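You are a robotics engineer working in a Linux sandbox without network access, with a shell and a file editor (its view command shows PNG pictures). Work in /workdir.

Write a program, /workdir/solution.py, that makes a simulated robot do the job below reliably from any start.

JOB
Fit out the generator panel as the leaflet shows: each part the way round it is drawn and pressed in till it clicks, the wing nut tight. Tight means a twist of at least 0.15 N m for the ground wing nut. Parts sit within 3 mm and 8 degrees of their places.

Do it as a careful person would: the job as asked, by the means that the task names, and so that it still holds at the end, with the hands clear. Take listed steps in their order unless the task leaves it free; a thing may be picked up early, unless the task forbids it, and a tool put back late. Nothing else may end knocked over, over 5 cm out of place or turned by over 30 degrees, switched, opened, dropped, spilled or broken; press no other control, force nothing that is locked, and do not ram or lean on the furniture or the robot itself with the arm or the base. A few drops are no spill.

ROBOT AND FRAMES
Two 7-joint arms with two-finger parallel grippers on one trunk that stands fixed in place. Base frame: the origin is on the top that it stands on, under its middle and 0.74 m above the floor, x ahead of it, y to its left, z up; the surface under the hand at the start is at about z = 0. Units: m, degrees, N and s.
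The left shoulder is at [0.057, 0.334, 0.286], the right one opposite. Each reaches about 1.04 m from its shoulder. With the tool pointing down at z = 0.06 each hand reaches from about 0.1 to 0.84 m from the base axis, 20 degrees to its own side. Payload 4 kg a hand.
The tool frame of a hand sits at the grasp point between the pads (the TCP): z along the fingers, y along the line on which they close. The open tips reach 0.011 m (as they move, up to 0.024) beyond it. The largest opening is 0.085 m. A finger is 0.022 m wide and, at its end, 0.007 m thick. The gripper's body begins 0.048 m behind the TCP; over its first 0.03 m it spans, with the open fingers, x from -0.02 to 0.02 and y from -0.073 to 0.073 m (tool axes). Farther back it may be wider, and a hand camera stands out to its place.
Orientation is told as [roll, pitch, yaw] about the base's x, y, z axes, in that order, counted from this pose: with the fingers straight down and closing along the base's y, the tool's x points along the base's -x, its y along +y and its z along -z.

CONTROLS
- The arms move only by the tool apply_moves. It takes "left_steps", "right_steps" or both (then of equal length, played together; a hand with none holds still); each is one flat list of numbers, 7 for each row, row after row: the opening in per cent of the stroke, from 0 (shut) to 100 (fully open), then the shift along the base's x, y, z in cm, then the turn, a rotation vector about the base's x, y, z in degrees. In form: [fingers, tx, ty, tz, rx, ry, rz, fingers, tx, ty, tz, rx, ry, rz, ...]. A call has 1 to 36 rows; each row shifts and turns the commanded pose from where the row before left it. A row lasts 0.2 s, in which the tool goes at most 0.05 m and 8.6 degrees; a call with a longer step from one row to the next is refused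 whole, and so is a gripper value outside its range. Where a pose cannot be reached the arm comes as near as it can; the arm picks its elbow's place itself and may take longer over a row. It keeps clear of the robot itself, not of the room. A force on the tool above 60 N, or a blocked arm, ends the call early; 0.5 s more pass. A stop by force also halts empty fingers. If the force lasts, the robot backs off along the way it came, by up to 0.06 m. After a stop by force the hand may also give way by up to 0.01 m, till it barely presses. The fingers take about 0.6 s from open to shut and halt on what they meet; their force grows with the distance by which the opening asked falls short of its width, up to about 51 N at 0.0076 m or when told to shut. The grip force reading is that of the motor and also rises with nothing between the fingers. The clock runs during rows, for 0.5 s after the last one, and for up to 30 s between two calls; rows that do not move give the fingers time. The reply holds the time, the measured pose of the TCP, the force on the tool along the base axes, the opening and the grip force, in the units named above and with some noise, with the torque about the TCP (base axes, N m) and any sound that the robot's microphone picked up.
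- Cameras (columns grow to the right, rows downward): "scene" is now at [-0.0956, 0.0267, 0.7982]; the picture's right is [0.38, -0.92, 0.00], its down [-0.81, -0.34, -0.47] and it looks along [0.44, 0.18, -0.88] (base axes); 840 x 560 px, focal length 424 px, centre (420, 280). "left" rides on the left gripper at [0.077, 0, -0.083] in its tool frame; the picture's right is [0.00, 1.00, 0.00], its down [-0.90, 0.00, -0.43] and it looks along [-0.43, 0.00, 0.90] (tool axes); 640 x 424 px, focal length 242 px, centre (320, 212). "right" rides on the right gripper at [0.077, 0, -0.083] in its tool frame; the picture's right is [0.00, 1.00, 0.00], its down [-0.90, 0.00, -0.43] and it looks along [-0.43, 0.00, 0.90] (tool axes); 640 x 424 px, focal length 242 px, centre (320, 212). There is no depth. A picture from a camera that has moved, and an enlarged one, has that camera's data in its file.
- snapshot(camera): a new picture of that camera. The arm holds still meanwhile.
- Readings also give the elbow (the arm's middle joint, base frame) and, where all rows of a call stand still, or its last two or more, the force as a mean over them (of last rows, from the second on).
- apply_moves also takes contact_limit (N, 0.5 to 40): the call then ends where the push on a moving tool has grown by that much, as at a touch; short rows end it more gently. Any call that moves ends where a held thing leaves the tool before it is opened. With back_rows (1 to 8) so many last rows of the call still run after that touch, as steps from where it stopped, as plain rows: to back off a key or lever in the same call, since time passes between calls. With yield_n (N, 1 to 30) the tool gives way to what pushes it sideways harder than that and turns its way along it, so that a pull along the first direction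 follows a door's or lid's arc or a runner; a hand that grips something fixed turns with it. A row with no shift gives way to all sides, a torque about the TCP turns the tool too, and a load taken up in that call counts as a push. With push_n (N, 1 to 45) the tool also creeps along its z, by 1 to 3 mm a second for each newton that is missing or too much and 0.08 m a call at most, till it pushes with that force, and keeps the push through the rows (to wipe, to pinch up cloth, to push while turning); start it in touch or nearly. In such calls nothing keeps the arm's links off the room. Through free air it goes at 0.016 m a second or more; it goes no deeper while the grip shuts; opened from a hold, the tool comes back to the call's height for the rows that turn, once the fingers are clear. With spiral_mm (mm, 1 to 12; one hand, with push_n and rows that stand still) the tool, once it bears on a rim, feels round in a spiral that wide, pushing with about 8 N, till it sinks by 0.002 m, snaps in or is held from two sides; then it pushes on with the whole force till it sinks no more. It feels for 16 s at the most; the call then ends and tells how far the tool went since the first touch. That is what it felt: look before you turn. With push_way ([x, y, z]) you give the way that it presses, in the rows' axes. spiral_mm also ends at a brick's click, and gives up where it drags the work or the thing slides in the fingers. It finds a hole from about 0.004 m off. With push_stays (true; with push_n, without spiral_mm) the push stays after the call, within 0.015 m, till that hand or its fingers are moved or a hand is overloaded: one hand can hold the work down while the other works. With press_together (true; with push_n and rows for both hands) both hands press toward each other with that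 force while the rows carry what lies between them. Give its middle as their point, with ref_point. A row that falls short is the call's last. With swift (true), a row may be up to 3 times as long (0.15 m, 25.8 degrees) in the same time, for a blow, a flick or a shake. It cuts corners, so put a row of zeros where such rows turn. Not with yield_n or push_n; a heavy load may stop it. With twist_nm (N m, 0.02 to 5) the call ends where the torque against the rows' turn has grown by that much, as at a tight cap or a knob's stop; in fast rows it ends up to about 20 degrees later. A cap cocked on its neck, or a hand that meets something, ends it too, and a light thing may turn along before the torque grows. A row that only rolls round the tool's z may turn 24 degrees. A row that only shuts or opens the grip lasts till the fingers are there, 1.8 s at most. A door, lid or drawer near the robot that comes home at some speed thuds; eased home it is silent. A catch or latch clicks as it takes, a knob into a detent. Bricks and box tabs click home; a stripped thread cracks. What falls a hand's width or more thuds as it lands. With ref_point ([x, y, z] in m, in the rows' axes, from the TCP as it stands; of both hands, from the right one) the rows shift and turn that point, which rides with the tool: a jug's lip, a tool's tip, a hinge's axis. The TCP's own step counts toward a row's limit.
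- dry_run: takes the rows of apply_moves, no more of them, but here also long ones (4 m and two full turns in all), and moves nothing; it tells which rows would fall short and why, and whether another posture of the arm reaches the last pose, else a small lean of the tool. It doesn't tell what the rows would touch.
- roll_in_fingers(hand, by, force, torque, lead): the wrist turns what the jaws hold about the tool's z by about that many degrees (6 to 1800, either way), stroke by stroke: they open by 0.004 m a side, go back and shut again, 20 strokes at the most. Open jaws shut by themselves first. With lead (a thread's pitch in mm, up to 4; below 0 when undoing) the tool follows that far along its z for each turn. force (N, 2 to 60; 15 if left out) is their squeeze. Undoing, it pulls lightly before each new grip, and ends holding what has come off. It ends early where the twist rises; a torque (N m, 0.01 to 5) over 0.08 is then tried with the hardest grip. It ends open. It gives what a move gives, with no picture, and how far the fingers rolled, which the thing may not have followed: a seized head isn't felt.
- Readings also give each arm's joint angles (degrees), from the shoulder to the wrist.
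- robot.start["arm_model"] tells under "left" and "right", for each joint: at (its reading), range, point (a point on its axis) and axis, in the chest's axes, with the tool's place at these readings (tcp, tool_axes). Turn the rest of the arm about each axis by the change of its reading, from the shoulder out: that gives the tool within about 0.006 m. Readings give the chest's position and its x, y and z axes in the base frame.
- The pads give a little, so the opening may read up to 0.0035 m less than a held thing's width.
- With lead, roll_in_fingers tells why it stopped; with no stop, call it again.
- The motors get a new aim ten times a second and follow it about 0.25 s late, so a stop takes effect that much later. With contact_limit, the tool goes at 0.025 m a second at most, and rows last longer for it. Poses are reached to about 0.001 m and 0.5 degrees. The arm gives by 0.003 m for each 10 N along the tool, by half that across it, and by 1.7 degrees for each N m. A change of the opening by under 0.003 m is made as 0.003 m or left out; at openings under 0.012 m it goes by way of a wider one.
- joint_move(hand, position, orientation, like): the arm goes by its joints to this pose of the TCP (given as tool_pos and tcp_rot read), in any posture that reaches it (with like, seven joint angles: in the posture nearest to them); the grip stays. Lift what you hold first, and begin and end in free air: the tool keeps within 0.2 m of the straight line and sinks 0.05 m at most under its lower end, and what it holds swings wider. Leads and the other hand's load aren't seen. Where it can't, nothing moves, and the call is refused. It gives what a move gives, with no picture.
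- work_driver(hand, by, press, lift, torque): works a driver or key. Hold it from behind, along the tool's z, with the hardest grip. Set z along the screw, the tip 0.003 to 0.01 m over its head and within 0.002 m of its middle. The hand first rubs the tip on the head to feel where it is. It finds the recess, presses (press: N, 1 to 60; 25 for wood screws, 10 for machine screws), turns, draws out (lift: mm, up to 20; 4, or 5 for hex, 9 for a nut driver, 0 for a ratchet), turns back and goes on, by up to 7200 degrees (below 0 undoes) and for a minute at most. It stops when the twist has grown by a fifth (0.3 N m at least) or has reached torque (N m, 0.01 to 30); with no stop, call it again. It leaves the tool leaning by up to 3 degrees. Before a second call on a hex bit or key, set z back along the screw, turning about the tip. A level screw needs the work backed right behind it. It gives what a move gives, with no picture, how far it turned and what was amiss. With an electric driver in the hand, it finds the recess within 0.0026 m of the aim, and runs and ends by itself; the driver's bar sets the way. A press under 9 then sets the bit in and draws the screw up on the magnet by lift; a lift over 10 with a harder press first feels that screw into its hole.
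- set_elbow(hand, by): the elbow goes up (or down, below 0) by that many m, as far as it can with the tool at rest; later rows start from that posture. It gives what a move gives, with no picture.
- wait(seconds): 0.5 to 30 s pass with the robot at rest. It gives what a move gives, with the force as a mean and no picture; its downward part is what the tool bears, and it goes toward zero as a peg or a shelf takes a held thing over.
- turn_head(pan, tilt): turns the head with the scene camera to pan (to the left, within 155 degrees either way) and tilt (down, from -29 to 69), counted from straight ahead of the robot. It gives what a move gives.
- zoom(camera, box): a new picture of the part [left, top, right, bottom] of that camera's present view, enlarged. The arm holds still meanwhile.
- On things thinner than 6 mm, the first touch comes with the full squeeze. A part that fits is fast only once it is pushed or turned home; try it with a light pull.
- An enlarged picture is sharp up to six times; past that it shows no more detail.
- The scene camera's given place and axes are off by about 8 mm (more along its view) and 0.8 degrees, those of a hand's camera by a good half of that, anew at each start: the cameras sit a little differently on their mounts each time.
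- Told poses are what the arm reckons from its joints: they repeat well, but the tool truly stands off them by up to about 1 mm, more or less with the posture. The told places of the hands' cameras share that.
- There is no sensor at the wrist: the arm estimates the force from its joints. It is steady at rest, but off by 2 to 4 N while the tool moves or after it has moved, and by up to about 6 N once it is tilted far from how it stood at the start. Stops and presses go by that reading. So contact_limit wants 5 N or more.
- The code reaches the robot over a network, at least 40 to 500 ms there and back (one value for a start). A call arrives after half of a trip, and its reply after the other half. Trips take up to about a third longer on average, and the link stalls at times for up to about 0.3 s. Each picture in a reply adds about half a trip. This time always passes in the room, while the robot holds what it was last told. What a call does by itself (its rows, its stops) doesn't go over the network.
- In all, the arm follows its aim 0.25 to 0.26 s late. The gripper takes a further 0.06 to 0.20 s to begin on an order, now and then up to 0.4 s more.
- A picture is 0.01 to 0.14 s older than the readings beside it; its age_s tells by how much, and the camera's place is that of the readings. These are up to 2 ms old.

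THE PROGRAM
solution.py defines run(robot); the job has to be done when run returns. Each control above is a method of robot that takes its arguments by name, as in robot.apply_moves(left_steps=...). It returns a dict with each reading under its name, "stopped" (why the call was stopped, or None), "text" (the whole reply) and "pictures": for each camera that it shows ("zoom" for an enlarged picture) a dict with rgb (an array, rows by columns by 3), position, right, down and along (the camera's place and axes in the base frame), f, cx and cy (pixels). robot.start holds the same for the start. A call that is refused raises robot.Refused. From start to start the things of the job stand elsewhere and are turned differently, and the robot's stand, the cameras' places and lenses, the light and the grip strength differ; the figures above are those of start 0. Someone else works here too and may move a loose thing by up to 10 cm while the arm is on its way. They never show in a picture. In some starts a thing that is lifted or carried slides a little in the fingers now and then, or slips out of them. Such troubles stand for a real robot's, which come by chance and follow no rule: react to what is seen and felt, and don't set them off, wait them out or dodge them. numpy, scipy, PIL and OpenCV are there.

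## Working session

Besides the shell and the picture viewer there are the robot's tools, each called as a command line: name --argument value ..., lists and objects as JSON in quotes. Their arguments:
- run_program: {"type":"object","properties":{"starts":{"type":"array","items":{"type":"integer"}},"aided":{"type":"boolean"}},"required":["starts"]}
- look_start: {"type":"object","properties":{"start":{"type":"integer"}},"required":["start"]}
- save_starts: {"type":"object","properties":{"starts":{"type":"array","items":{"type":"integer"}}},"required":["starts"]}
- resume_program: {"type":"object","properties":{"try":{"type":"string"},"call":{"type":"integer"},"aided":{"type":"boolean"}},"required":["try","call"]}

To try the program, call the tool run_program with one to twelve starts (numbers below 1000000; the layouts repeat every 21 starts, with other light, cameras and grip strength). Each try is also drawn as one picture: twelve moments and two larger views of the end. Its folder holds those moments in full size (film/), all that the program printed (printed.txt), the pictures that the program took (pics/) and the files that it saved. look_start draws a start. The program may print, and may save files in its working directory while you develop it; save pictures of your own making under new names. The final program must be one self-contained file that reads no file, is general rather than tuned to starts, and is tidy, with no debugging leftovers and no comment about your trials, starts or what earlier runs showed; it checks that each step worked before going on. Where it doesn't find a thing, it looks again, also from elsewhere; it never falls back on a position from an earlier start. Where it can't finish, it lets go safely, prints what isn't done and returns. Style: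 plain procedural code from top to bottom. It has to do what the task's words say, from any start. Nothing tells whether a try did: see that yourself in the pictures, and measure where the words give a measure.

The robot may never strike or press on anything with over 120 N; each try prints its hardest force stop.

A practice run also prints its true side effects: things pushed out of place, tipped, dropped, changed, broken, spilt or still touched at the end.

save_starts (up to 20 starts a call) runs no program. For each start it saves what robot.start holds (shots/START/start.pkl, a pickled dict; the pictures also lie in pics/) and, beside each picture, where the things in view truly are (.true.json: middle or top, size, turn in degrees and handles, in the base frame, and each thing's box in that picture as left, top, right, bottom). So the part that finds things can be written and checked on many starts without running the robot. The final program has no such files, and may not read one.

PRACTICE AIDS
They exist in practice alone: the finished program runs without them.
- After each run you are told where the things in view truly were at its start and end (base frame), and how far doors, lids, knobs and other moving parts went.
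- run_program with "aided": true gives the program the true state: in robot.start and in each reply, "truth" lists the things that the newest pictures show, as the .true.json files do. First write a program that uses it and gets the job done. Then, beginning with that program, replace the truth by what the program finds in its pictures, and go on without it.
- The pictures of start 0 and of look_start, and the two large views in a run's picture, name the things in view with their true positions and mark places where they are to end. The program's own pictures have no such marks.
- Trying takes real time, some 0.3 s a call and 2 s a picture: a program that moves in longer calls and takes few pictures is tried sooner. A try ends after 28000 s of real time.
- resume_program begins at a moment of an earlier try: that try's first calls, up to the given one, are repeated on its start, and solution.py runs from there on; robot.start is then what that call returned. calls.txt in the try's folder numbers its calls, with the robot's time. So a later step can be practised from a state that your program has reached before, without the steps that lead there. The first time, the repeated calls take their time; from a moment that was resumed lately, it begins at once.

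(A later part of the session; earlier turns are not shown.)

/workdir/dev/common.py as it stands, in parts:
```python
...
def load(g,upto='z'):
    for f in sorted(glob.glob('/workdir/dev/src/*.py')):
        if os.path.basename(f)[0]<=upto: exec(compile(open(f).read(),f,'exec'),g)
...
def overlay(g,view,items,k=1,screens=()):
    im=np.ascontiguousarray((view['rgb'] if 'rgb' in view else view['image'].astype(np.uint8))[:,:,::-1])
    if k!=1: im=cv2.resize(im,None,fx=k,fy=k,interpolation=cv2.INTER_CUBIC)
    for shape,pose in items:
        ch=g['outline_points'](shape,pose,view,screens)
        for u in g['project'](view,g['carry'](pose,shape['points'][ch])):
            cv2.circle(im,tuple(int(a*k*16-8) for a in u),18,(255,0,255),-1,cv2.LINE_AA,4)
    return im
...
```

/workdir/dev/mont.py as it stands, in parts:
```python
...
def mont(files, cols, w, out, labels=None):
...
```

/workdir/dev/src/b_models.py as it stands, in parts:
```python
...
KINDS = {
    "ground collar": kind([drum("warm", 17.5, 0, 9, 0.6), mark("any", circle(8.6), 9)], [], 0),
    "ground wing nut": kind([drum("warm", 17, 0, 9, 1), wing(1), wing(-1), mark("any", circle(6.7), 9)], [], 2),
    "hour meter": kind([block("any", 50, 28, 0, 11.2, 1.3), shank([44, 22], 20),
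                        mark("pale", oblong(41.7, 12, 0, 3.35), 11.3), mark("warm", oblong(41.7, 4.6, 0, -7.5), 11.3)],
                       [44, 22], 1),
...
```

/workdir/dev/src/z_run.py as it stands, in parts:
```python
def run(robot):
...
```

```bash
cd /workdir; cat dev/src/g_see.py dev/src/z_run.py dev/debug.py dev/build.py dev/fake.py dev/common.py
```

```text
# ---------------------------------------------------------------- finding the parts

def look(cell, camera, points=None):
    """A new view from a camera, enlarged round the points if any are given."""
    errors = cell["errors"][camera]
    if points is None:
        cell["wide"][camera] = view_of(ask(cell, "snapshot", camera=camera)["pictures"][camera], errors)
        return cell["wide"][camera]
    wide = cell["wide"][camera]
    told = wide["told"] if camera == "scene" else tool_of(cell, camera) @ CAMERA_MOUNT
    size = np.array(wide["image"].shape[1::-1])
    pixels = np.clip(project(dict(wide, pose=nudged(told, errors)), points), 0, size)
    half = size / 2 * np.clip((np.ptp(pixels, axis=0) / size).max(), 1 / 6, 0.95)
    middle = np.clip((pixels.min(0) + pixels.max(0)) / 2, half, size - half)
    box = np.round([*(middle - half), *(middle + half)]).astype(int).tolist()
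    return view_of(ask(cell, "zoom", camera=camera, box=box)["pictures"]["zoom"], errors)


def around(point, reach):
    return point + reach * np.vstack([np.eye(3), -np.eye(3)])


def finger_pieces(tool, gap, margin):
    inner, tip = gap / 2 / MM, tip_reach(gap) / MM
    pieces = [solid("dark", *[layer(oblong(40, 80), z) for z in (-47, -95)])]
    for side in (1, -1):
        pieces += [solid("dark", *[layer(oblong(22, 7, 0, side * (inner + 3.5)), z) for z in (tip, tip - 38)]),
                   solid("dark", *[layer(oblong(16, 7, 0, side * (inner + 10.5)), z) for z in (tip - 6, tip - 38)]),
                   solid("dark", layer(oblong(28, 32, 0, side * (inner + 16)), tip - 38),
                         layer(oblong(39, 60, 0, side * 45), -75))]
    return [placed(piece, tool, margin) for piece in pieces]


def screens_for(cell, camera, margin, without=None):
    """All that is known to stand in a camera's view."""
    screens = [*furniture(cell, margin / 2), *part_pieces(cell, margin, without)]
    for hand, arm in cell["arms"].items():
        links = arm_pieces(arm, joints_of(cell, hand), 2 * margin)
        screens += [column(arm, margin), *links[:2]]
        if hand == camera:
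            screens += finger_pieces(tool_of(cell, hand), gap_of(cell, hand), margin / 2)
        else:
            screens += [links[2], hand_piece(tool_of(cell, hand), 2 * margin)]
    eye = cell["wide"]["scene"]["pose"][:3, 3] if camera == "scene" else (tool_of(cell, camera) @ CAMERA_MOUNT)[:3, 3]
    return [screen for screen in screens if (screen["planes"] @ [*eye, 1]).max() > 0.01]


def on_work_top(cell, points):
    """Which points lie over the stretch of table on which parts are looked for."""
    x, y = np.moveaxis(carry(inverse(cell["panel"]), points)[..., :2], -1, 0)
    return (np.abs(x) < 0.68) & (y > -0.37) & (y < cell["wall"] - np.where(np.abs(x) < 0.52, 0.04, 0.2))


def gradients(image):
    """The picture's slopes to the right and downward, evened out between its light and dark places."""
    scale = 4 * np.sqrt(image.mean(2, keepdims=True) + 20)
    return [cv2.Sobel(image, cv2.CV_32F, *order) / scale for order in ((1, 0), (0, 1))]


def strange_places(cell, view, screens):
    """Places on the table that show edges all round which belong to nothing known, the plainest first."""
    right, down = gradients(view["image"])
    terms = np.stack([(right * right).sum(2), (down * down).sum(2), (right * down).sum(2)], -1)
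    power = terms[..., 0] + terms[..., 1]
    rows, columns = np.nonzero(power > 1.5)
    points = point_under(view, np.c_[columns, rows] + 0.5, 12 * MM)
    keep = on_work_top(cell, points) & (pixel_size(view, points) < 3.5 * MM)
    keep[keep] = ~screened(screens, view["pose"][:3, 3], point_under(view, np.c_[columns, rows][keep] + 0.5, 0))
    terms = (terms / (power[..., None] + 6))[rows[keep], columns[keep]] * pixel_size(view, points[keep])[:, None] / 3
    step = 4 * MM
    grid = level_grid(cell["panel"][:3, 3], 0.9, step, 12 * MM)
    sums = np.zeros(grid.shape)
    np.add.at(sums, tuple(np.round((points[keep] - grid[0, 0])[:, 1::-1] / step).astype(int).T), terms)
    xx, yy, xy = np.moveaxis(cv2.GaussianBlur(sums, (0, 0), 4) * 2 * np.pi * 4 ** 2, -1, 0)
    all_round = (xx + yy) / 2 - np.hypot((xx - yy) / 2, xy)
    peaks = (all_round > 9 * MM) & (all_round == ndimage.maximum_filter(all_round, 9))
    return grid[peaks][np.argsort(-all_round[peaks])]


def colours_agree(shape, pose, view, screens):
    """Whether each piece that shows has its own colour just inside its outline."""
    chosen = outline_points(shape, pose, view, screens)
    pixels, across = edge_profiles(shape, pose, view, chosen, 1)[:2]
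    inward = 1.2 * MM / pixel_size(view, pose[:3, 3])
    inside = sample(view["image"], (pixels - inward * across)[None])[0] + 8
    ground = view["image"][::4, ::4].reshape(-1, 3) + 8
    greyest = np.ptp(ground, axis=1) / ground.max(1) < 0.25
    grey = np.median(ground[greyest], axis=0) if greyest.mean() > 0.1 else np.full(3, ground.mean())
    for index, piece in enumerate(shape["pieces"]):
        own = shape["owner"][chosen] == index
        if shape["span"][chosen][own].sum() < 25 * MM:
            continue
        red, green, blue = np.percentile(inside[own] / grey, 70 if piece["colour"] == "pale" else 50, axis=0)
        if not {"warm": red > 1.6 * blue, "green": green > 1.25 * max(red, blue), "blue": blue > 1.4 * red,
                "dark": green < 0.8 and max(red, green, blue) < 2 * min(red, green, blue),
                "pale": min(red, blue) > 0.6, "any": True}[piece["colour"]]:
            return False
    return True


def settle(shape, pose, view, screens, doubt):
    """Fit a part that rests on a level top, from a pose that is up to `doubt` mm off."""
    spin = 0 if shape["alike"] == 0 and lean_of(pose[:3, 2]) % 179 < 1 else 2 + doubt
    return fit(shape, pose, view, [doubt, doubt, 0.4, 0, 0, spin], screens=screens)


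def recognise(view, place, names, screens, floor=0.0):
    """Which kind of part lies near this place, and how: its name and pose, or None."""
    scale = min(pixel_size(view, place) / MM, 1)
    right, down = gradients(cv2.resize(view["image"], None, fx=scale, fy=scale, interpolation=cv2.INTER_AREA))
    total, reach = (right ** 2 + down ** 2).sum(2) + 1e-6, 22
    maps = []
    for angle in np.arange(12) * np.pi / 12:
        power = ((right * np.float32(np.cos(angle)) + down * np.float32(np.sin(angle))) ** 2).sum(2)
        clear = cv2.dilate(power / (power + 3) * (power / total) ** 6, np.ones((3, 3)))
        maps.append(np.pad(cv2.GaussianBlur(clear, (0, 0), 0.8) - 0.45, reach))
    windows = np.lib.stride_tricks.sliding_window_view(np.array(maps), (2 * reach + 1,) * 2, axis=(1, 2))
    guesses = []
    for name in names:
        shape = KINDS[name]
        for rest in shape["rests"]:
            alike = shape["alike"] if lean_of(rest[:3, 2]) % 179 < 1 else 1
            matches = []
            for yaw in np.arange(0, 360 / alike, 10) if alike else [0]:
                pose = turn(Z, yaw) @ rest
                pose[:3, 3] += [*(place - carry(pose, shape["middle"]))[:2], floor]
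                chosen = outline_points(shape, pose, view)[::2]
                points = carry(pose, shape["points"][chosen])
                pixels = project(view, points)
                along = project(view, points + 0.1 * MM * shape["along"][chosen] @ pose[:3, :3].T) - pixels
                bins = np.round(np.arctan2(along[:, 0], -along[:, 1]) * 12 / np.pi).astype(int) % 12
                columns, rows = (pixels * scale).astype(int).T
                match = np.tensordot(np.float32(seen_spans(shape, pose, view, chosen)), windows[bins, rows, columns], 1)
                offset = (np.array(np.unravel_index(match.argmax(), match.shape))[::-1] - reach) / scale
                middle = carry(pose, shape["middle"])
                moved = point_under(view, project(view, middle) + offset, middle[2]) - middle
                matches.append((match.max(), name, shift(*moved) @ pose))
            guesses += sorted(matches, key=lambda guess: -guess[0])[:2]
    best, found = 0, None
    for _, name, pose in sorted(guesses, key=lambda guess: -guess[0])[:14]:
        pose, met = settle(KINDS[name], pose, view, screens, 1.5)
        shown = seen_spans(KINDS[name], pose, view, outline_points(KINDS[name], pose, view, screens)).sum()
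        whole = seen_spans(KINDS[name], pose, view, outline_points(KINDS[name], pose, view)).sum()
        worth = shown * (met - 0.5)
        if worth > best and met > 0.62 and shown > 0.6 * whole and colours_agree(KINDS[name], pose, view, screens):
            best, found = worth, (name, pose)
    return found


def middle_of(part):
    return carry(part["pose"], KINDS[part["name"]]["middle"])


def loose_parts(cell, name=None):
    return [part for part in cell["parts"] if part["state"] == "loose" and name in (None, part["name"])]


def missing_names(cell):
    """The kinds of which fewer are known than the leaflet lists."""
    return [name for name in KINDS
            if sum(part["name"] == name for part in cell["parts"]) < sum(step[0] == name for step in STEPS)]


def forget(cell, part):
    cell["last seen"][part["name"]] = middle_of(part)
    cell["parts"] = [other for other in cell["parts"] if other is not part]


def scan(cell, camera, view, near=None):
    """Look closely at whatever this view shows that is not accounted for, and note the parts among it."""
    tried = []
    for _ in range(24):
        names = {*missing_names(cell), *[part["name"] for part in loose_parts(cell)]}
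        margin = (7 if camera == "scene" else 5) * MM
        places = [place for place in strange_places(cell, view, screens_for(cell, camera, margin))
                  if all(length(place - other) > 0.03 for other in tried + cell["blanks"])
                  and (near is None or length((place - near)[:2]) < 0.16)]
        if not places or (near is None and not missing_names(cell)):
            return
        tried.append(places[0])
        found = recognise(look(cell, camera, around(places[0], 0.055)), places[0], sorted(names),
                          screens_for(cell, camera, 1 * MM))
        if found is None:
            continue
        part = dict(name=found[0], pose=found[1], state="loose")
        alike = sorted(loose_parts(cell, found[0]), key=lambda other: length(middle_of(other) - middle_of(part)))
        if alike and (found[0] not in missing_names(cell) or length(middle_of(alike[0]) - middle_of(part)) < 0.02):
            forget(cell, alike[0])
        cell["parts"].append(part)


def lookouts(target, distances):
    """Tool poses from which the hand's camera has the target a little above the middle of its picture."""
    poses = []
    for lean, bearings in ((0, [0]), (20, range(0, 360, 45)), (40, range(0, 360, 45))):
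        for bearing, yaw, distance in itertools.product(bearings, range(0, 360, 45), distances):
            tool = turn(Z, bearing) @ turn(Y, lean) @ turn(Z, yaw) @ frame(POINTING_DOWN)
            sight = carry(CAMERA_MOUNT, unit([0, -0.3, 1]) * distance)
            poses.append(shift(*(target - carry(tool, sight))) @ tool)
    return np.array(poses)


def go_and_look_at(cell, target, hands, distances, extra_cost=None):
    """Bring a hand's camera to where it has a clear view of the target.  Returns that hand, or None."""
    tools = lookouts(target, distances)
    eyes = (tools @ CAMERA_MOUNT)[:, :3, 3]
    standing = [*furniture(cell, 1 * MM), *[column(arm, 15 * MM) for arm in cell["arms"].values()]]
    blocked = np.array([screened(standing, eye, target[None] + [0, 0, 5 * MM])[0] for eye in eyes])
    options = []
    for hand in hands:
        costs, joints = way_costs(cell, hand, [tools], hand_balls(WIDEST) + [0, 0, 0, 0.02],
                                  barriers_for(cell, hand, headroom=70 * MM))
        costs += np.where(blocked, np.inf, lean_of(unit(eyes - target)) / 25 + 5 * length(eyes - target))
        costs += np.abs(joints - joints_of(cell, hand)).max(1) / 150 + (extra_cost(tools) if extra_cost else 0)
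        options += [(costs[k], hand, tools[k], joints[k]) for k in np.argsort(costs)[:3] if np.isfinite(costs[k])]
    for _, hand, tool, joints in sorted(options, key=lambda option: option[0]):
        if travel(cell, hand, tool, joints):
            return hand
    return None


def search(cell, names, near):
    """Look over the table, with the head and then with the hands, until none of these kinds is missing."""
    unseen = level_grid(cell["panel"][:3, 3], 0.8, 0.02, 15 * MM).reshape(-1, 3)
    unseen = unseen[on_work_top(cell, unseen)]
    unseen = unseen[gaps_to(screens_for(cell, "scene", 0), np.c_[unseen, np.full(len(unseen), 0.01)][:, None]).min(0) > 0]
    worth = np.exp(-(length((unseen - near)[:, :2]) / 0.3) ** 2)
    for attempt in range(14):
        if not set(names) & set(missing_names(cell)):
            return True
        if attempt == 0:
            camera = "scene"
            for hand in HANDS:
                park(cell, hand)
        else:
            density = np.exp(-(length(unseen[:, None] - unseen) / 0.08) ** 2) @ worth
            target = unseen[(density * np.sqrt(worth)).argmax()]
            worth[length(unseen - target) < 0.04] *= 0.3
            camera = go_and_look_at(cell, target, HANDS, (0.26, 0.34))
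            if camera is None:
                continue
        view = look(cell, camera)
        scan(cell, camera, view)
        clear = ~screened(screens_for(cell, camera, 15 * MM), view["pose"][:3, 3], unseen)
        worth[in_picture(view, unseen, 15) & clear & (pixel_size(view, unseen) < 3 * MM)] *= 0.05
    return not set(names) & set(missing_names(cell))


# ---------------------------------------------------------------- the first look round

def survey_room(cell, view):
    """Note the leaflet and the wall as this view of the head shows them.  Tells whether it shows both."""
    leaflet, met = find_leaflet(view, cell["panel"])
    wall = find_wall(view, cell["panel"], leaflet)
    if met < 0.45 or wall is None:
        return False
    cell.update(leaflet=leaflet, wall=wall)
    return True


def find_work(cell):
    """Find the panel, the leaflet and the wall with the head, turning it if need be."""
    pan = cell["readings"]["head pan, tilt"][0]
    view = cell["wide"]["scene"]
    for turned in (0, -35, 35, -70, 70, -110, 110):
        if turned:
            ask(cell, "turn_head", pan=float(np.clip(pan + turned, -150, 150)), tilt=58)
            view = look(cell, "scene")
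        cell["panel"], met = find_panel(view)
        if met > 0.55 and survey_room(cell, view):
            return sight_plate(cell, "scene", view)
    return False


def sight_plate(cell, camera, view):
    """Measure the plate in a view, and improve what is known of it and of the cameras."""
    pose, met = fit(PLATE, cell["panel"], view, [12, 12, 8, 1, 1, 1.5], screens=screens_for(cell, camera, 2 * MM)[4:])
    if met < 0.55:
        return False
    pose = fit(PLATE, pose, view, [4, 4, 4, 1, 1, 1], screens=screens_for(cell, camera, 2 * MM)[4:])[0]
    cell["sightings"].append((camera, view["told"], inverse(view["pose"]) @ pose))
    panel, cell["errors"] = adjust_cameras(cell["sightings"], cell["panel"])
    cell.update(leaflet=panel @ inverse(cell["panel"]) @ cell["leaflet"], panel=panel)
    return True


def calibrate(cell, hand):
    """Look at the plate with a hand's camera, turned a different way each time.  Tells whether that worked."""
    taken, good = [], 0

    def likeness(tools):
        return sum(6 * np.maximum(tools[:, :3, 0] @ earlier[:3, 0] + 0.3, 0) ** 2 for earlier in taken)
    for _ in range(6):
        if go_and_look_at(cell, cell["panel"][:3, 3], [hand], (0.26, 0.32, 0.42), likeness):
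            taken.append(tool_of(cell, hand))
            good += sight_plate(cell, hand, look(cell, hand, carry(cell["panel"], layer(oblong(430, 210), 0) * MM)))
        if good == 3:
            return True
    return good >= 2


def run(robot):
    start = robot.start
    cell = dict(robot=robot, readings=dict(start), heard="", arms={hand: arm_of(start, hand) for hand in HANDS},
                openings=dict.fromkeys(HANDS, WIDEST), parked={}, parts=[], blanks=[], sightings=[], doubt=10 * MM,
                errors={camera: np.zeros(6) for camera in start["pictures"]},
                wide={camera: view_of(picture, np.zeros(6)) for camera, picture in start["pictures"].items()})
    cell["last seen"] = {}
    if not (find_work(cell) and all(calibrate(cell, hand) for hand in HANDS)):
        print("Not done: the panel was not found, so nothing is fitted.")
        return
    cell["doubt"] = 1 * MM
    for hand in HANDS:
        park(cell, hand)
    survey_room(cell, look(cell, "scene"))
    search(cell, list(KINDS), cell["panel"][:3, 3])


# ======== dev-only wrapper
import pickle as _pk, time as _tm, traceback as _tb
np.set_printoptions(precision=3,suppress=True,linewidth=200)
_C={'n':0,'t0':_tm.time()}
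def _say(*a): print('[%6.1f]'%_C['cell']['readings']['clock'],*a,flush=True)
def _wrap(name,after=None,before=None):
    f=globals()[name]
    def g(*a,**k):
        if a and isinstance(a[0],dict) and 'robot' in a[0]: _C['cell']=a[0]
        if before: before(*a,**k)
        t=_tm.process_time();r=f(*a,**k);_C[name]=_C.get(name,0)+_tm.process_time()-t
        if after: after(r,*a,**k)
        return r
    globals()[name]=g
def _state(cell): return {k:({a:b for a,b in v.items() if a not in('pictures','arm_model')} if k=='readings' else {c:dict(w,image=np.zeros(w['image'].shape[:2]+(0,))) for c,w in v.items()} if k=='wide' else v) for k,v in cell.items() if k!='robot'}
def _look(v,cell,camera,points=None):
    _C['n']+=1
    p=cell['readings']['pictures'];p=p.get('zoom') if points is not None else p[camera]
    _pk.dump(dict(view={k:x for k,x in v.items() if k!='image'},jpg=cv2.imencode('.png',np.asarray(p['rgb']))[1],camera=camera,points=points,cell=_state(cell)),open('w%03d.pkl'%_C['n'],'wb'))
def _yaw(T): return round(float(np.degrees(np.arctan2(T[1,0],T[0,0]))),1)
def _desc(name,T):
    m=carry(T,KINDS[name]['middle']);s='%s at %s yaw %s lean %.0f'%(name,(m*1000).round(1),_yaw(T),lean_of(T[:3,2]))
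    tr=[t for t in _C['cell']['readings'].get('truth',[]) or [] if isinstance(t,dict) and 'centre' in t]
    if tr:
        t=min(tr,key=lambda t:length(np.array(t['centre'])-m));s+=' | true %s d %s yaw %s tilt %s'%(t['name'],((m-t['centre'])*1000).round(1),t['yaw'],t['tilt'])
    return s
def _ask(r,cell,control,**k):
    if r.get('stopped') or r.get('heard'): _say('   !',control,str(r.get('stopped'))[:130],r.get('heard'))
_wrap('look',_look);_wrap('ask',_ask)
_wrap('find_work',lambda r,cell:_say('find_work',r,cell['panel'][:3,3],_yaw(cell['panel']),cell.get('wall')))
_wrap('sight_plate',lambda r,cell,camera,view:_say('sight w%03d'%_C['n'],camera,r,(cell['panel'][:2,3]*1000).round(1),_yaw(cell['panel']),(cell['errors'][camera]*1000).round(1)))
_wrap('recognise',lambda r,view,place,*a,**k:_say('recognise w%03d'%_C['n'],(place*1000).round(),_desc(*r) if r else None))
_wrap('swing',lambda r,cell,hand,goal:_say('   swing',hand,r,goal.round(),'dq',np.abs(joints_of(cell,hand)-goal).max().round()))
_wrap('find_route',lambda r,*a:(r is None or len(r)>1) and _say('   route',None if r is None else len(r)))
_wrap('search',lambda r,cell,names,near:_say('search',r,missing_names(cell)))
_wrap('way_costs');_wrap('fit')
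#MORE
_run=run
def run(robot):
    for n in ('joint_move','apply_moves'):
        def h(f=getattr(robot,n),n=n,**k):
            try: return f(**k)
            except robot.Refused as e: _say('   REFUSED',n,e);raise
        try: setattr(robot,n,h)
        except Exception as e: print('nowrap',e)
    try: _run(robot)
    except Exception: _tb.print_exc(file=__import__('sys').stdout)
    _say('END real %.0f'%(_tm.time()-_C['t0']),{k:round(v) for k,v in _C.items() if isinstance(v,float) and k!='t0'})
import sys,glob
s=''.join(open(f).read() for f in sorted(glob.glob('/workdir/dev/src/*.py')))
if 'final' not in sys.argv: s+=open('/workdir/dev/debug.py').read()
open('/workdir/solution.py','w').write(s);compile(s,'solution.py','exec');print(s.count('\n'),'lines')
# kinematic stand-in for quick checks of the planning code
from common import *
import time
load(globals())
class Refused(Exception): pass
class Fake:
    Refused=Refused
    def __init__(s,n):
        s.start=pickle.load(open(f'/workdir/shots/{n}/start.pkl','rb'));s.arms={h:arm_of(s.start,h) for h in HANDS};s.t=0;s.q={h:np.array(s.start[h+'_joint angles']) for h in HANDS}
    def joint_move(s,hand,position,orientation,like):
        s.t+=np.abs(np.array(like)-s.q[hand]).max()/30+1;s.q[hand]=np.array(like)
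        return {'stopped':None,hand+'_tool_pos':position,hand+'_tcp_rot':orientation,hand+'_joint angles':like,'clock':s.t}
def newcell(n):
    robot=Fake(n);start=robot.start
    cell = dict(robot=robot, readings=dict(start), heard="", arms={hand: arm_of(start, hand) for hand in HANDS},
                openings=dict.fromkeys(HANDS, WIDEST), parked={}, parts=[], blanks=[], sightings=[], doubt=10 * MM,
                errors={camera: np.zeros(6) for camera in start["pictures"]},
                wide={camera: view_of(picture, np.zeros(6)) for camera, picture in start["pictures"].items()})
    cell["last seen"]={}
    return cell
if __name__=='__main__':
  for n in map(int,sys.argv[1:]):
    cell=newcell(n);t=time.time();print(n,find_work(cell),cell['wall'],round(time.time()-t,1))
    for hand in HANDS:
        taken=[]
        def likeness(tools): return sum(6 * np.maximum(tools[:, :3, 0] @ e[:3, 0] + 0.3, 0) ** 2 for e in taken)
        for k in range(3):
            t=time.time();r=go_and_look_at(cell,cell['panel'][:3,3],[hand],(0.26,0.32,0.42),likeness);T=tool_of(cell,hand);taken.append(T)
            print('  ',r,joints_of(cell,hand).round(),T[:3,3].round(2),np.round(cell['readings'][hand+'_tcp_rot']),round(cell['robot'].t),round(time.time()-t,1))
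    print('  ',[park(cell,h) for h in HANDS],{h:q[0] for h,q in cell['parked'].items()},round(cell['robot'].t))
import sys,glob,pickle,os,json
import numpy as np, cv2
np.set_printoptions(precision=4,suppress=True,linewidth=170)
def load(g,upto='z'):
    for f in sorted(glob.glob('/workdir/dev/src/*.py')):
        if os.path.basename(f)[0]<=upto: exec(compile(open(f).read(),f,'exec'),g)
def oldview(g,c,cal=np.eye(4)):
    from scipy.spatial.transform import Rotation
    R=Rotation.from_matrix(np.c_[c['right'],c['down'],c['along']]).as_matrix()
    T=g['frame'](R,c['position'])
    return dict(told=T,pose=T@cal,f=c['f'],centre=np.array([c['cx'],c['cy']]),rgb=c['rgb'],image=cv2.GaussianBlur(c['rgb'].astype(np.float32),(0,0),0.7),hand=c.get('hand'),tag=c.get('tag'),S=c.get('S'))
def overlay(g,view,items,k=1,screens=()):
    im=np.ascontiguousarray((view['rgb'] if 'rgb' in view else view['image'].astype(np.uint8))[:,:,::-1])
    if k!=1: im=cv2.resize(im,None,fx=k,fy=k,interpolation=cv2.INTER_CUBIC)
    for shape,pose in items:
        ch=g['outline_points'](shape,pose,view,screens)
        for u in g['project'](view,g['carry'](pose,shape['points'][ch])):
            cv2.circle(im,tuple(int(a*k*16-8) for a in u),18,(255,0,255),-1,cv2.LINE_AA,4)
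    return im
sys.path.insert(0,'/workdir/dev')
from mont import mont
```

```bash
cd /workdir; ls shots/5 shots/5/pics; cat dev/mont.py
```

```text
shots/5:
pics
start.pkl

shots/5/pics:
000_left.json
000_left.png
000_left.true.json
000_right.json
000_right.png
000_right.true.json
000_scene.json
000_scene.png
000_scene.true.json
import sys, cv2, numpy as np
def mont(files, cols, w, out, labels=None):
    ims=[]
    for i,f in enumerate(files):
        im=cv2.imread(f) if isinstance(f,str) else f
        h=int(im.shape[0]*w/im.shape[1]); im=cv2.resize(im,(w,h),interpolation=cv2.INTER_AREA if im.shape[1]>w else cv2.INTER_CUBIC)
        cv2.putText(im,str(labels[i] if labels else (f[-22:] if isinstance(f,str) else i)),(3,14),0,0.5,(0,0,255),1)
        ims.append(im)
    h=max(i.shape[0] for i in ims)
    ims=[np.pad(i,((0,h-i.shape[0]),(0,0),(0,0))) for i in ims]
    while len(ims)%cols: ims.append(np.zeros_like(ims[0]))
    cv2.imwrite(out,np.vstack([np.hstack(ims[i:i+cols]) for i in range(0,len(ims),cols)]))
if __name__=='__main__':
    mont(sys.argv[4:],int(sys.argv[2]),int(sys.argv[3]),sys.argv[1])
```

View /workdir/start0/pics/000_scene.png

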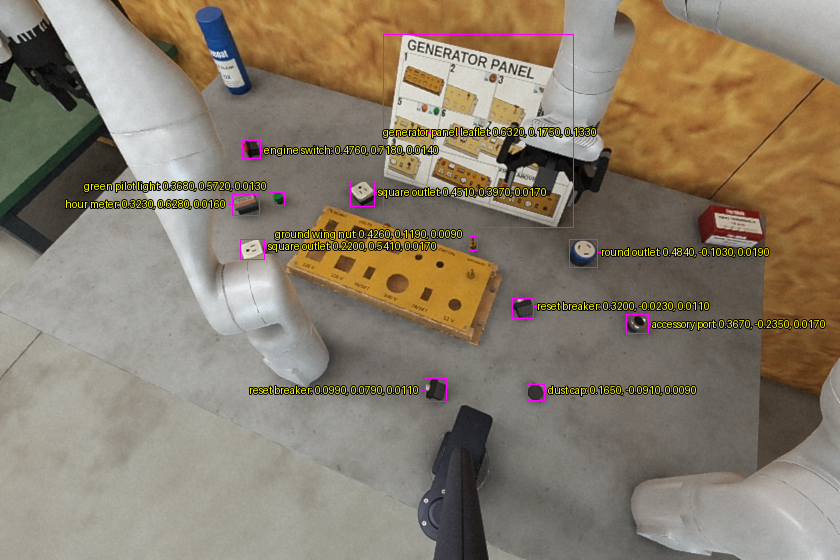

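run_program --starts '[0,1]' --aided true

```text
start 0: the program ran to its end; ended at 195 s after 80 calls; force stops 0; side effects: none; picture: runs/012_start0/film.png
truly, at the start (base frame, m): ground collar middle [0.396, 0.312, 0.005], turned 140.0 degrees; square outlet middle [0.451, 0.397, 0.017], turned 151.0 degrees; square outlet middle [0.22, 0.541, 0.017], turned -132.0 degrees; reset breaker middle [0.32, -0.023, 0.011], turned -141.0 degrees; reset breaker middle [0.099, 0.079, 0.011], turned -85.0 degrees; round outlet middle [0.484, -0.103, 0.019], turned -1.0 degrees; accessory port middle [0.367, -0.235, 0.017], turned 137.0 degrees; engine switch middle [0.476, 0.718, 0.014], turned -45.0 degrees; volt meter middle [0.216, 0.73, 0.018], turned 48.0 degrees; hour meter middle [0.323, 0.628, 0.016], turned -46.0 degrees; green pilot light middle [0.368, 0.572, 0.013], turned -13.0 degrees; orange pilot light middle [0.08, 0.408, 0.013], turned -46.0 degrees; dust cap middle [0.165, -0.091, 0.009], turned 171.0 degrees; ground wing nut middle [0.426, 0.119, 0.009], turned 21.0 degrees; generator panel leaflet middle [0.632, 0.175, 0.133], turned -88.0 degrees
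truly, at the end (base frame, m): ground collar middle [0.396, 0.312, 0.005], turned 140.0 degrees; square outlet middle [0.451, 0.397, 0.017], turned 151.0 degrees; square outlet middle [0.22, 0.541, 0.017], turned -132.0 degrees; reset breaker middle [0.32, -0.023, 0.011], turned -141.0 degrees; reset breaker middle [0.099, 0.079, 0.011], turned -85.0 degrees; round outlet middle [0.484, -0.103, 0.019], turned -1.0 degrees; accessory port middle [0.367, -0.235, 0.017], turned 137.0 degrees; engine switch middle [0.476, 0.718, 0.014], turned -45.0 degrees; volt meter middle [0.216, 0.73, 0.018], turned 48.0 degrees; hour meter middle [0.323, 0.628, 0.016], turned -46.0 degrees; green pilot light middle [0.368, 0.572, 0.013], turned -13.0 degrees; orange pilot light middle [0.08, 0.408, 0.013], turned -46.0 degrees; dust cap middle [0.165, -0.091, 0.009], turned 171.0 degrees; ground wing nut middle [0.426, 0.119, 0.009], turned 21.0 degrees; generator panel leaflet middle [0.632, 0.175, 0.133], turned -88.0 degrees; terminal box middle [0.67, -0.385, 0.025], turned -78.0 degrees
.6  0.1 -0.6] yaw -46.0 tilt 0
[ 100.7] recognise w022 [ 95. 101.  12.] None
[ 109.4]    swing right True [ 48.  51. -12.  57.  -2.  56.  37.] dq 1.0
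[ 109.4] recognise w024 [399. 313.  12.] ground collar at [396.6 312.8   4.4] yaw -0.0 lean 0 | true ground collar d [ 0.6  0.8 -0.6] yaw 140.0 tilt 0
[ 109.4] recognise w025 [423. 141.  12.] None
[ 115.9]    swing right True [48. 40.  0. 71.  0. 69. 42.] dq 1.0
[ 115.9] recognise w027 [335. -15.  12.] reset breaker at [321.5 -20.4  10.3] yaw 38.6 lean 81 | true reset breaker d [ 1.5  2.6 -0.7] yaw -141.0 tilt 79
[ 115.9] recognise w028 [119.  81.  12.] None
[ 115.9] recognise w029 [191. -75.  12.] None
[ 115.9] recognise w030 [ 379. -207.   12.] None
[ 127.2]    swing right True [62. 53. -0. 52.  7. 56. 25.] dq 1.0
[ 127.2] recognise w032 [419. 145.  12.] None
[ 131.8]    swing right True [58. 53. -0. 51.  5. 57. 30.] dq 2.0
[ 131.8] recognise w034 [423. 141.  12.] None
[ 139.1]    swing right True [-10.   8.   0. 100.   0.  72.   0.] dq 1.0
[ 141.5]    swing left True [-145.   26.  -22.  123.    1.   71.   31.] dq 4.0
[ 145.3]    swing left True [-90.  25. -23. 107.   2.  68.  67.] dq 1.0
[ 145.3] recognise w037 [207. 717.  12.] volt meter at [216.4 728.2  17.3] yaw 47.6 lean 0 | true volt meter d [ 0.4 -1.8 -0.7] yaw 48.0 tilt 0
[ 145.3] recognise w038 [ 95. 101.  12.] None
[ 145.3] recognise w039 [95. 69. 12.] None
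[ 156.6]    swing left True [-150.    8.    0.  100.    0.   72.    0.] dq 4.0
[ 159.5]    swing right True [ 35.  45. -14.  70.  -6.  52.   4.] dq 1.0
[ 159.5] recognise w041 [475. 369.  12.] None
[ 159.5] recognise w042 [115. 393.  12.] None
[ 166.8]    swing right True [ 73.  53.  12.  52.  -2.  57. -22.] dq 1.0
[ 169.8]    swing right True [46. 49.  0. 53.  0. 78. -1.] dq 0.0
[ 169.8] recognise w045 [ 379. -203.   12.] None
[ 169.8] recognise w046 [351. -23.  12.] None
[ 176.8]    swing right True [ 59.  48.  -0.  63.   6.  50. -17.] dq 1.0
[ 176.8] recognise w048 [427. 137.  12.] None
[ 176.8] recognise w049 [239. 505.  12.] None
[ 185.6]    swing right True [-10.   8.   0. 100.   0.  72.   0.] dq 1.0
[ 190.8]    swing left True [-43.  13.   0. 116.  -0.  51.  -2.] dq 1.0
[ 194.2]    swing left True [ -0.   8.   0. 122.  -0.  50.   0.] dq 3.0
[ 194.2] recognise w052 [227. 505.  12.] None
[ 194.2] search False ['reset breaker']
[ 194.2] END real 227 {'fit': 17, 'sight_plate': 1, 'find_work': 2, 'way_costs': 1, 'find_route': 0, 'ask': 1, 'swing': 0, 'look': 1, 'recognise': 50, 'search': 67}

start 1: the program ran to its end; ended at 209 s after 77 calls; force stops 0; side effects: none; picture: runs/012_start1/film.png
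truly, at the start (base frame, m): ground collar middle [0.707, -0.121, 0.005], turned -4.0 degrees; square outlet middle [0.246, 0.101, 0.017], turned -41.0 degrees; square outlet middle [0.269, -0.173, 0.017], turned -119.0 degrees; reset breaker middle [0.533, -0.171, 0.011], turned -116.0 degrees; reset breaker middle [0.717, -0.251, 0.011], turned 129.0 degrees; round outlet middle [0.837, 0.112, 0.019], turned 118.0 degrees; accessory port middle [0.928, 0.002, 0.017], turned 6.0 degrees; engine switch middle [0.427, 0.15, 0.014], turned -64.0 degrees; volt meter middle [0.05, -0.142, 0.018], turned 58.0 degrees; hour meter middle [0.192, -0.032, 0.016], turned 79.0 degrees; green pilot light middle [0.236, 0.181, 0.013], turned -20.0 degrees; orange pilot light middle [0.357, 0.106, 0.013], turned 132.0 degrees; dust cap middle [0.698, 0.145, 0.009], turned 173.0 degrees; ground wing nut middle [0.599, 0.123, 0.009], turned 107.0 degrees; generator panel leaflet middle [0.537, 0.301, 0.133], turned 0.0 degrees
truly, at the end (base frame, m): ground collar middle [0.707, -0.121, 0.005], turned -4.0 degrees; square outlet middle [0.246, 0.101, 0.017], turned -41.0 degrees; square outlet middle [0.269, -0.173, 0.017], turned -119.0 degrees; reset breaker middle [0.533, -0.171, 0.011], turned -116.0 degrees; reset breaker middle [0.717, -0.251, 0.011], turned 129.0 degrees; round outlet middle [0.837, 0.112, 0.019], turned 118.0 degrees; accessory port middle [0.928, 0.002, 0.017], turned 6.0 degrees; engine switch middle [0.427, 0.15, 0.014], turned -64.0 degrees; volt meter middle [0.05, -0.142, 0.018], turned 58.0 degrees; hour meter middle [0.192, -0.032, 0.016], turned 79.0 degrees; green pilot light middle [0.236, 0.181, 0.013], turned -20.0 degrees; orange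 pilot light middle [0.357, 0.106, 0.013], turned 132.0 degrees; dust cap middle [0.698, 0.145, 0.009], turned 173.0 degrees; ground wing nut middle [0.599, 0.123, 0.009], turned 107.0 degrees; generator panel leaflet middle [0.537, 0.301, 0.133], turned 0.0 degrees
rue green pilot light d [ 0.6  1.5 -0.6] yaw -20.0 tilt 0
[ 102.6] recognise w029 [216.  -8.  12.] hour meter at [193.1 -30.6  15.6] yaw 78.9 lean 0 | true hour meter d [ 1.1  1.4 -0.4] yaw 79.0 tilt 0
[ 120.0]    swing left True [ 50.   5.   0. 127.  -0.  49.  -5.] dq 4.0
[ 120.0] recognise w031 [416. 148.  12.] None
[ 120.0] recognise w032 [  52. -112.   12.] None
[ 130.1]    swing left True [ 16.  46.   0.  58.  -0.  75. -16.] dq 0.0
[ 130.1] recognise w034 [ 540. -160.   12.] None
[ 130.1] recognise w035 [440. 156.  12.] None
[ 138.5]    swing left True [ 22.  34.   0.  81.  -0.  64. -22.] dq 1.0
[ 138.5] recognise w037 [436. 156.  12.] None
[ 138.5] recognise w038 [ 536. -156.   12.] None
[ 148.2]    swing left True [ 67.  20.   0. 106.  -0.  54. -22.] dq 1.0
[ 148.2] recognise w040 [ 256. -164.   12.] square outlet at [ 268.6 -171.3   16.3] yaw -119.3 lean 0 | true square outlet d [-0.4  1.7 -0.7] yaw -119.0 tilt 0
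[ 148.2] recognise w041 [  48. -136.   12.] volt meter at [  50.1 -140.6   17.1] yaw 58.0 lean 0 | true volt meter d [ 0.1  1.4 -0.9] yaw 58.0 tilt 0
[ 148.2] recognise w042 [412. 140.  12.] None
[ 159.9]    swing left True [ 39.  13.   0. 116.  -0.  51. -39.] dq 0.0
[ 159.9] recognise w044 [416. 148.  12.] engine switch at [425.9 151.2  13.3] yaw -64.5 lean 81 | true engine switch d [-1.1  1.2 -0.7] yaw -64.0 tilt 79
[ 166.7]    swing left True [ 27.  41.  15.  79.  -6.  42. -14.] dq 1.0
[ 170.1]    swing left True [ 16.  30.   0.  90.  -0.  61. -16.] dq 0.0
[ 173.6]    swing left True [ 24.  12.   0. 117.  -0.  51. -24.] dq 2.0
[ 178.1]    swing left True [ 22.  40.   0.  71.  -0.  69. -22.] dq 1.0
[ 178.1] recognise w049 [ 540. -160.   12.] None
[ 184.2]    swing left True [ 15.  53.  -0.  45.  -0.  82. -15.] dq 0.0
[ 184.2] recognise w051 [ 540. -156.   12.] None
[ 184.2]    route None
[ 184.2]    route None
[ 184.2]    route None
[ 184.2]    route None
[ 184.2]    swing left False [160.   8.   0. 100.   0.  72.   0.] dq 144.0
[ 184.2]    route None
[ 184.2]    route None
[ 184.2]    route None
[ 184.2]    route None
[ 184.2]    swing left False [160.   8.   0. 100.   0.  72.   0.] dq 144.0
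[ 202.3]    swing left True [ 83.  23.  24. 110.   1.  67. -60.] dq 2.0
[ 207.7]    swing left True [ 19.  21.   0. 105.  -0.  55. -19.] dq 1.0
[ 207.7] search False ['reset breaker']
[ 207.7] END real 242 {'fit': 18, 'sight_plate': 1, 'find_work': 2, 'way_costs': 1, 'find_route': 10, 'ask': 1, 'swing': 11, 'look': 1, 'recognise': 52, 'search': 78}
```

```bash
cd /workdir; cat runs/012_start0/printed.txt | cut -c1-210 | head -50; echo; cat runs/012_start1/printed.txt | cut -c1-210 | head -48
```

```text
[   0.0] sight w000 scene True [280.8 234.8] -89.6 [  0.    3.5   6.8 -13.9   9.   -4.7]
[   0.0] find_work True [0.281 0.235 0.042] -89.6 0.48000000000000065
[   9.2]    swing right True [-10.   8.   0. 100.   0.  72.   0.] dq 2.0
[  14.2]    swing left True [ 15.  15.   0. 111.  -5.  74. -13.] dq 0.0
[  14.2] sight w001 left True [286.5 239.4] -89.3 [ 0.8 -0.5  2.1  0.6 -1.8 -1. ]
[  21.6]    swing left True [-58.   8. -77. 123.  10.  55. 110.] dq 1.0
[  21.6] sight w002 left True [293.7 249.3] -89.6 [-8.2 -4.5 -2.7  5.2 -6.2  1.9]
[  34.5]    swing left True [  50.   24.   22.  103.   -3.   74. -116.] dq 1.0
[  34.5] sight w003 left True [293.7 249.4] -89.9 [-7.7 -5.6 -2.7  0.8 -9.2  5.2]
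[  34.5]    route 2
[  45.2]    swing left True [-150.    8.    0.  100.    0.   72.    0.] dq 6.0
[  45.2]    route 2
[  50.6]    swing right True [-34.  24. -87. 120.  -5.  28.  48.] dq 0.0
[  50.6] sight w004 right True [293.7 249.4] -89.9 [-1.8  3.3 17.7 19.9 -5.1 -0.6]
[  57.8]    swing right True [ 71.  46.   0.  54.   0.  80. -71.] dq 1.0
[  57.8] sight w005 right True [293.8 249.3] -89.8 [ 0.7 -1.1 12.4  9.2 -9.2 -2.8]
[  68.5]    swing right True [ 65.  51.   0.  44.   0.  85. 115.] dq 3.0
[  68.5] sight w006 right True [294.8 249.3] -90.2 [-1.6 -0.6  7.7 12.1 -3.   5.4]
[  75.2]    swing right True [-10.   8.   0. 100.   0.  72.   0.] dq 3.0
[  75.2] recognise w009 [ 499. -103.   12.] round outlet at [ 483.2 -107.2   18.6] yaw -1.4 lean 0 | true round outlet d [-0.8 -4.2 -0.4] yaw -1.0 tilt 0
[  75.2] recognise w010 [459. 401.  12.] square outlet at [451.5 394.5  16.4] yaw 150.5 lean 0 | true square outlet d [ 0.5 -2.5 -0.6] yaw 151.0 tilt 0
[  75.2] recognise w011 [ 367. -243.   12.] accessory port at [ 363.9 -239.3   16.7] yaw -0.0 lean 0 | true accessory port d [-3.1 -4.3 -0.3] yaw 137.0 tilt 0
[  75.2] recognise w012 [91. 77. 12.] None
[  75.2] recognise w013 [467. 693.  12.] engine switch at [477.  713.3  13.5] yaw -46.1 lean 81 | true engine switch d [ 1.  -4.7 -0.5] yaw -45.0 tilt 79
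[  75.2] recognise w014 [367. 569.  12.] green pilot light at [368.7 568.7  12.5] yaw 0.0 lean 0 | true green pilot light d [ 0.7 -3.3 -0.5] yaw -13.0 tilt 0
[  75.2] recognise w015 [311. -19.  12.] None
[  75.2] recognise w016 [159. -91.  12.] dust cap at [161.5 -92.    9. ] yaw -0.0 lean 0 | true dust cap d [-3.5 -1.   0. ] yaw 171.0 tilt 0
[  75.2] recognise w017 [419. 113.  12.] ground wing nut at [425.3 116.6   8.5] yaw 20.7 lean 0 | true ground wing nut d [-0.7 -2.4 -0.5] yaw 21.0 tilt 0
[  75.2] recognise w018 [339. 605.  12.] hour meter at [323.7 624.6  15.8] yaw -45.8 lean 0 | true hour meter d [ 0.7 -3.4 -0.2] yaw -46.0 tilt 0
[  75.2]    route 2
[ 100.7]    swing right True [ 60.  56. -24.  50.   2.  67.  62.] dq 0.0
[ 100.7] recognise w020 [227. 529.  12.] square outlet at [220.4 540.   16.1] yaw -132.6 lean 0 | true square outlet d [ 0.4 -1.  -0.9] yaw -132.0 tilt 0
[ 100.7] recognise w021 [ 83. 405.  12.] orange pilot light at [ 80.6 408.1  12.4] yaw -0.0 lean 0 | true orange pilot light d [ 0.6  0.1 -0.6] yaw -46.0 tilt 0
[ 100.7] recognise w022 [ 95. 101.  12.] None
[ 109.4]    swing right True [ 48.  51. -12.  57.  -2.  56.  37.] dq 1.0
[ 109.4] recognise w024 [399. 313.  12.] ground collar at [396.6 312.8   4.4] yaw -0.0 lean 0 | true ground collar d [ 0.6  0.8 -0.6] yaw 140.0 tilt 0
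[ 109.4] recognise w025 [423. 141.  12.] None
[ 115.9]    swing right True [48. 40.  0. 71.  0. 69. 42.] dq 1.0
[ 115.9] recognise w027 [335. -15.  12.] reset breaker at [321.5 -20.4  10.3] yaw 38.6 lean 81 | true reset breaker d [ 1.5  2.6 -0.7] yaw -141.0 tilt 79
[ 115.9] recognise w028 [119.  81.  12.] None
[ 115.9] recognise w029 [191. -75.  12.] None
[ 115.9] recognise w030 [ 379. -207.   12.] None
[ 127.2]    swing right True [62. 53. -0. 52.  7. 56. 25.] dq 1.0
[ 127.2] recognise w032 [419. 145.  12.] None
[ 131.8]    swing right True [58. 53. -0. 51.  5. 57. 30.] dq 2.0
[ 131.8] recognise w034 [423. 141.  12.] None
[ 139.1]    swing right True [-10.   8.   0. 100.   0.  72.   0.] dq 1.0
[ 141.5]    swing left True [-145.   26.  -22.  123.    1.   71.   31.] dq 4.0
[ 145.3]    swing left True [-90.  25. -23. 107.   2.  68.  67.] dq 1.0
[ 145.3] recognise w037 [207. 717.  12.] volt meter at [216.4 728.2  17.3] yaw 47.6 lean 0 | true volt meter d [ 0.4 -1.8 -0.7] yaw 48.0 tilt 0

[   0.0] sight w000 scene True [510.7  -6.5] -0.3 [ 0.   7.5 19.2 12.2  0.3 -0.2]
[   0.0] find_work True [ 0.511 -0.007  0.042] -0.3 0.47000000000000064
[  10.6]    swing right True [-50.   8.   0. 100.   0.  72.   0.] dq 1.0
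[  16.0]    swing left True [33. 35.  0. 74. -0. 71. 57.] dq 2.0
[  16.0] sight w001 left True [501.7  -4.8] 0.0 [-1.5 -2.9  8.9  5.6 -7.1 -0.8]
[  23.0]    swing left True [ 39.  33.   0.  78.  -0.  69. -39.] dq 0.0
[  23.0] sight w002 left True [500.9  -3.1] 0.1 [ -1.   -6.3  10.9 -10.3  -6.4  -0.5]
[  29.6]    swing left True [  40.   40.    0.   65.   -0.   75. -130.] dq 2.0
[  29.6] sight w003 left True [500.5  -3.9] 0.2 [-0.4 -3.2  9.8  1.3 -5.3 -1.6]
[  38.4]    swing left True [ 20.   8.   0. 100.   0.  72.   0.] dq 2.0
[  41.4]    swing right True [-27.  24. -23.  95. -33.  71.  19.] dq 1.0
[  41.4] sight w004 right True [500.5  -3.9] -0.0 [-0.  -7.2 -2.2 -1.   1.7  3.4]
[  47.7]    swing right True [ 33.  37.   0.  70.  -0.  72. 102.] dq 3.0
[  47.7] sight w005 right True [500.   -3.9] -0.1 [-2.2 -5.8 -0.9  0.5  6.9  8.4]
[  47.7]    route 2
[  54.0]    swing right True [ 67.  25.   0. 114.  62.  42. 109.] dq 2.0
[  54.0] sight w006 right True [499.8  -3.9] 0.1 [-1.2 -6.5 -1.2 -2.7  5.1  3. ]
[  54.0]    route 2
[  62.5]    swing right True [-50.   8.   0. 100.   0.  72.   0.] dq 0.0
[  62.5] recognise w009 [  72. -128.   12.] None
[  62.5] recognise w010 [252. 100.  12.] None
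[  62.5] recognise w011 [  48. -148.   12.] None
[  62.5] recognise w012 [ 280. -164.   12.] None
[  62.5] recognise w013 [416. 144.  12.] None
[  62.5] recognise w014 [356. 104.  12.] orange pilot light at [360.7 104.9  12.3] yaw 0.0 lean 0 | true orange pilot light d [ 3.7 -1.1 -0.7] yaw 132.0 tilt 0
[  62.5] recognise w015 [ 528. -164.   12.] None
[  62.5] recognise w016 [204.  -8.  12.] None
[  62.5] recognise w017 [244. 180.  12.] None
[  62.5] recognise w018 [ 704. -252.   12.] reset breaker at [ 713.4 -246.4   10.5] yaw -50.8 lean 81 | true reset breaker d [-3.6  4.6 -0.5] yaw 129.0 tilt 79
[  62.5] recognise w019 [860. 100.  12.] round outlet at [836.5 109.8  18.2] yaw -2.2 lean 0 | true round outlet d [-0.5 -2.2 -0.8] yaw 118.0 tilt 0
[  62.5] recognise w020 [936.   4.  12.] accessory port at [925.8   1.3  16.4] yaw 0.0 lean 0 | true accessory port d [-2.2 -0.7 -0.6] yaw 6.0 tilt 0
[  62.5] recognise w021 [692. 140.  12.] dust cap at [697.1 142.1   8.9] yaw -0.0 lean 0 | true dust cap d [-0.9 -2.9 -0.1] yaw 173.0 tilt 0
[  62.5] recognise w022 [596. 116.  12.] ground wing nut at [598.9 121.1   8.4] yaw 107.5 lean 0 | true ground wing nut d [-0.1 -1.9 -0.6] yaw 107.0 tilt 0
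[  62.5] recognise w023 [ 696. -120.   12.] ground collar at [ 704.4 -118.7    4.6] yaw 0.0 lean 0 | true ground collar d [-2.6  2.3 -0.4] yaw -4.0 tilt 0
[ 102.6]    swing left True [ 18.  38.   0.  74.  -0.  68. -18.] dq 0.0
[ 102.6] recognise w025 [432. 156.  12.] None
[ 102.6] recognise w026 [ 536. -156.   12.] None
[ 102.6] recognise w027 [244. 100.  12.] square outlet at [245.8 102.5  16.4] yaw -41.4 lean 0 | true square outlet d [-0.2  1.5 -0.6] yaw -41.0 tilt 0
[ 102.6] recognise w028 [224. 184.  12.] green pilot light at [236.6 182.5  12.4] yaw -0.0 lean 0 | true green pilot light d [ 0.6  1.5 -0.6] yaw -20.0 tilt 0
[ 102.6] recognise w029 [216.  -8.  12.] hour meter at [193.1 -30.6  15.6] yaw 78.9 lean 0 | true hour meter d [ 1.1  1.4 -0.4] yaw 79.0 tilt 0
[ 120.0]    swing left True [ 50.   5.   0. 127.  -0.  49.  -5.] dq 4.0
[ 120.0] recognise w031 [416. 148.  12.] None
[ 120.0] recognise w032 [  52. -112.   12.] None
[ 130.1]    swing left True [ 16.  46.   0.  58.  -0.  75. -16.] dq 0.0
[ 130.1] recognise w034 [ 540. -160.   12.] None
[ 130.1] recognise w035 [440. 156.  12.] None
[ 138.5]    swing left True [ 22.  34.   0.  81.  -0.  64. -22.] dq 1.0
[ 138.5] recognise w037 [436. 156.  12.] None
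```

```bash
cd /workdir; cat > dev/wv.py <<'E'
# helpers for the saved views
from common import *
load(globals())
def getw(run,n):
    d=pickle.load(open(f'/workdir/runs/{run}/w{n:03d}.pkl','rb'))
    v=dict(d['view']);rgb=cv2.imdecode(d['jpg'],1);v['rgb']=rgb;v['image']=cv2.GaussianBlur(rgb.astype(np.float32),(0,0),0.7)
    return v,d
if __name__=='__main__':
    ims=[];labs=[]
    for a in sys.argv[3:]:
        if '_' in a: run=a;continue
        v,d=getw(run,int(a))
        ims.append(overlay(globals(),v,[(KINDS[p['name']],p['pose']) for p in d['cell']['parts'] if p['state']!='held']) if os.environ.get('OV') else np.ascontiguousarray(v['rgb'][:,:,::-1]));labs.append(run[-9:]+' '+a+' '+d['camera'])
    mont(ims,int(sys.argv[1]),int(sys.argv[2]),'/workdir/tmp/m.png',labs)
E
cd dev; python3 wv.py 5 380 012_start0 12 15 22 25 27 28 29 30 38 39 41 42 46 49 012_start1 9 10 11 12 13 15 16 17 25 26 34 35 32 42 49 51; cat ../shots/5/pics/000_scene.true.json | head -c 900
```

```text
{"time_s": 0.0, "things": [{"name": "ground collar", "centre": [0.031, 0.115, 0.005], "size": [0.018, 0.017, 0.009], "yaw": -35.0, "tilt": 0, "foot_top_z": [0.0, 0.009], "box": [398, 447, 409, 458]}, {"name": "square outlet", "centre": [0.573, 0.265, 0.017], "size": [0.04, 0.04, 0.033], "yaw": 176.0, "tilt": 0, "foot_top_z": [0.0, 0.033], "box": [430, 198, 452, 222]}, {"name": "square outlet", "centre": [0.711, 0.348, 0.017], "size": [0.04, 0.04, 0.033], "yaw": -138.0, "tilt": 0, "foot_top_z": [0.0, 0.033], "box": [422, 154, 441, 175]}, {"name": "reset breaker", "centre": [0.299, -0.019, 0.011], "size": [0.022, 0.034, 0.035], "yaw": -127.0, "tilt": 79, "foot_top_z": [-0.003, 0.025], "box": [510, 341, 532, 362]}, {"name": "reset breaker", "centre": [0.142, 0.173, 0.011], "size": [0.022, 0.034, 0.035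], "yaw": 100.0, "tilt": 79, "foot_top_z": [-0.003, 0.025], "box": [389, 373, 410, 394]}, {
```

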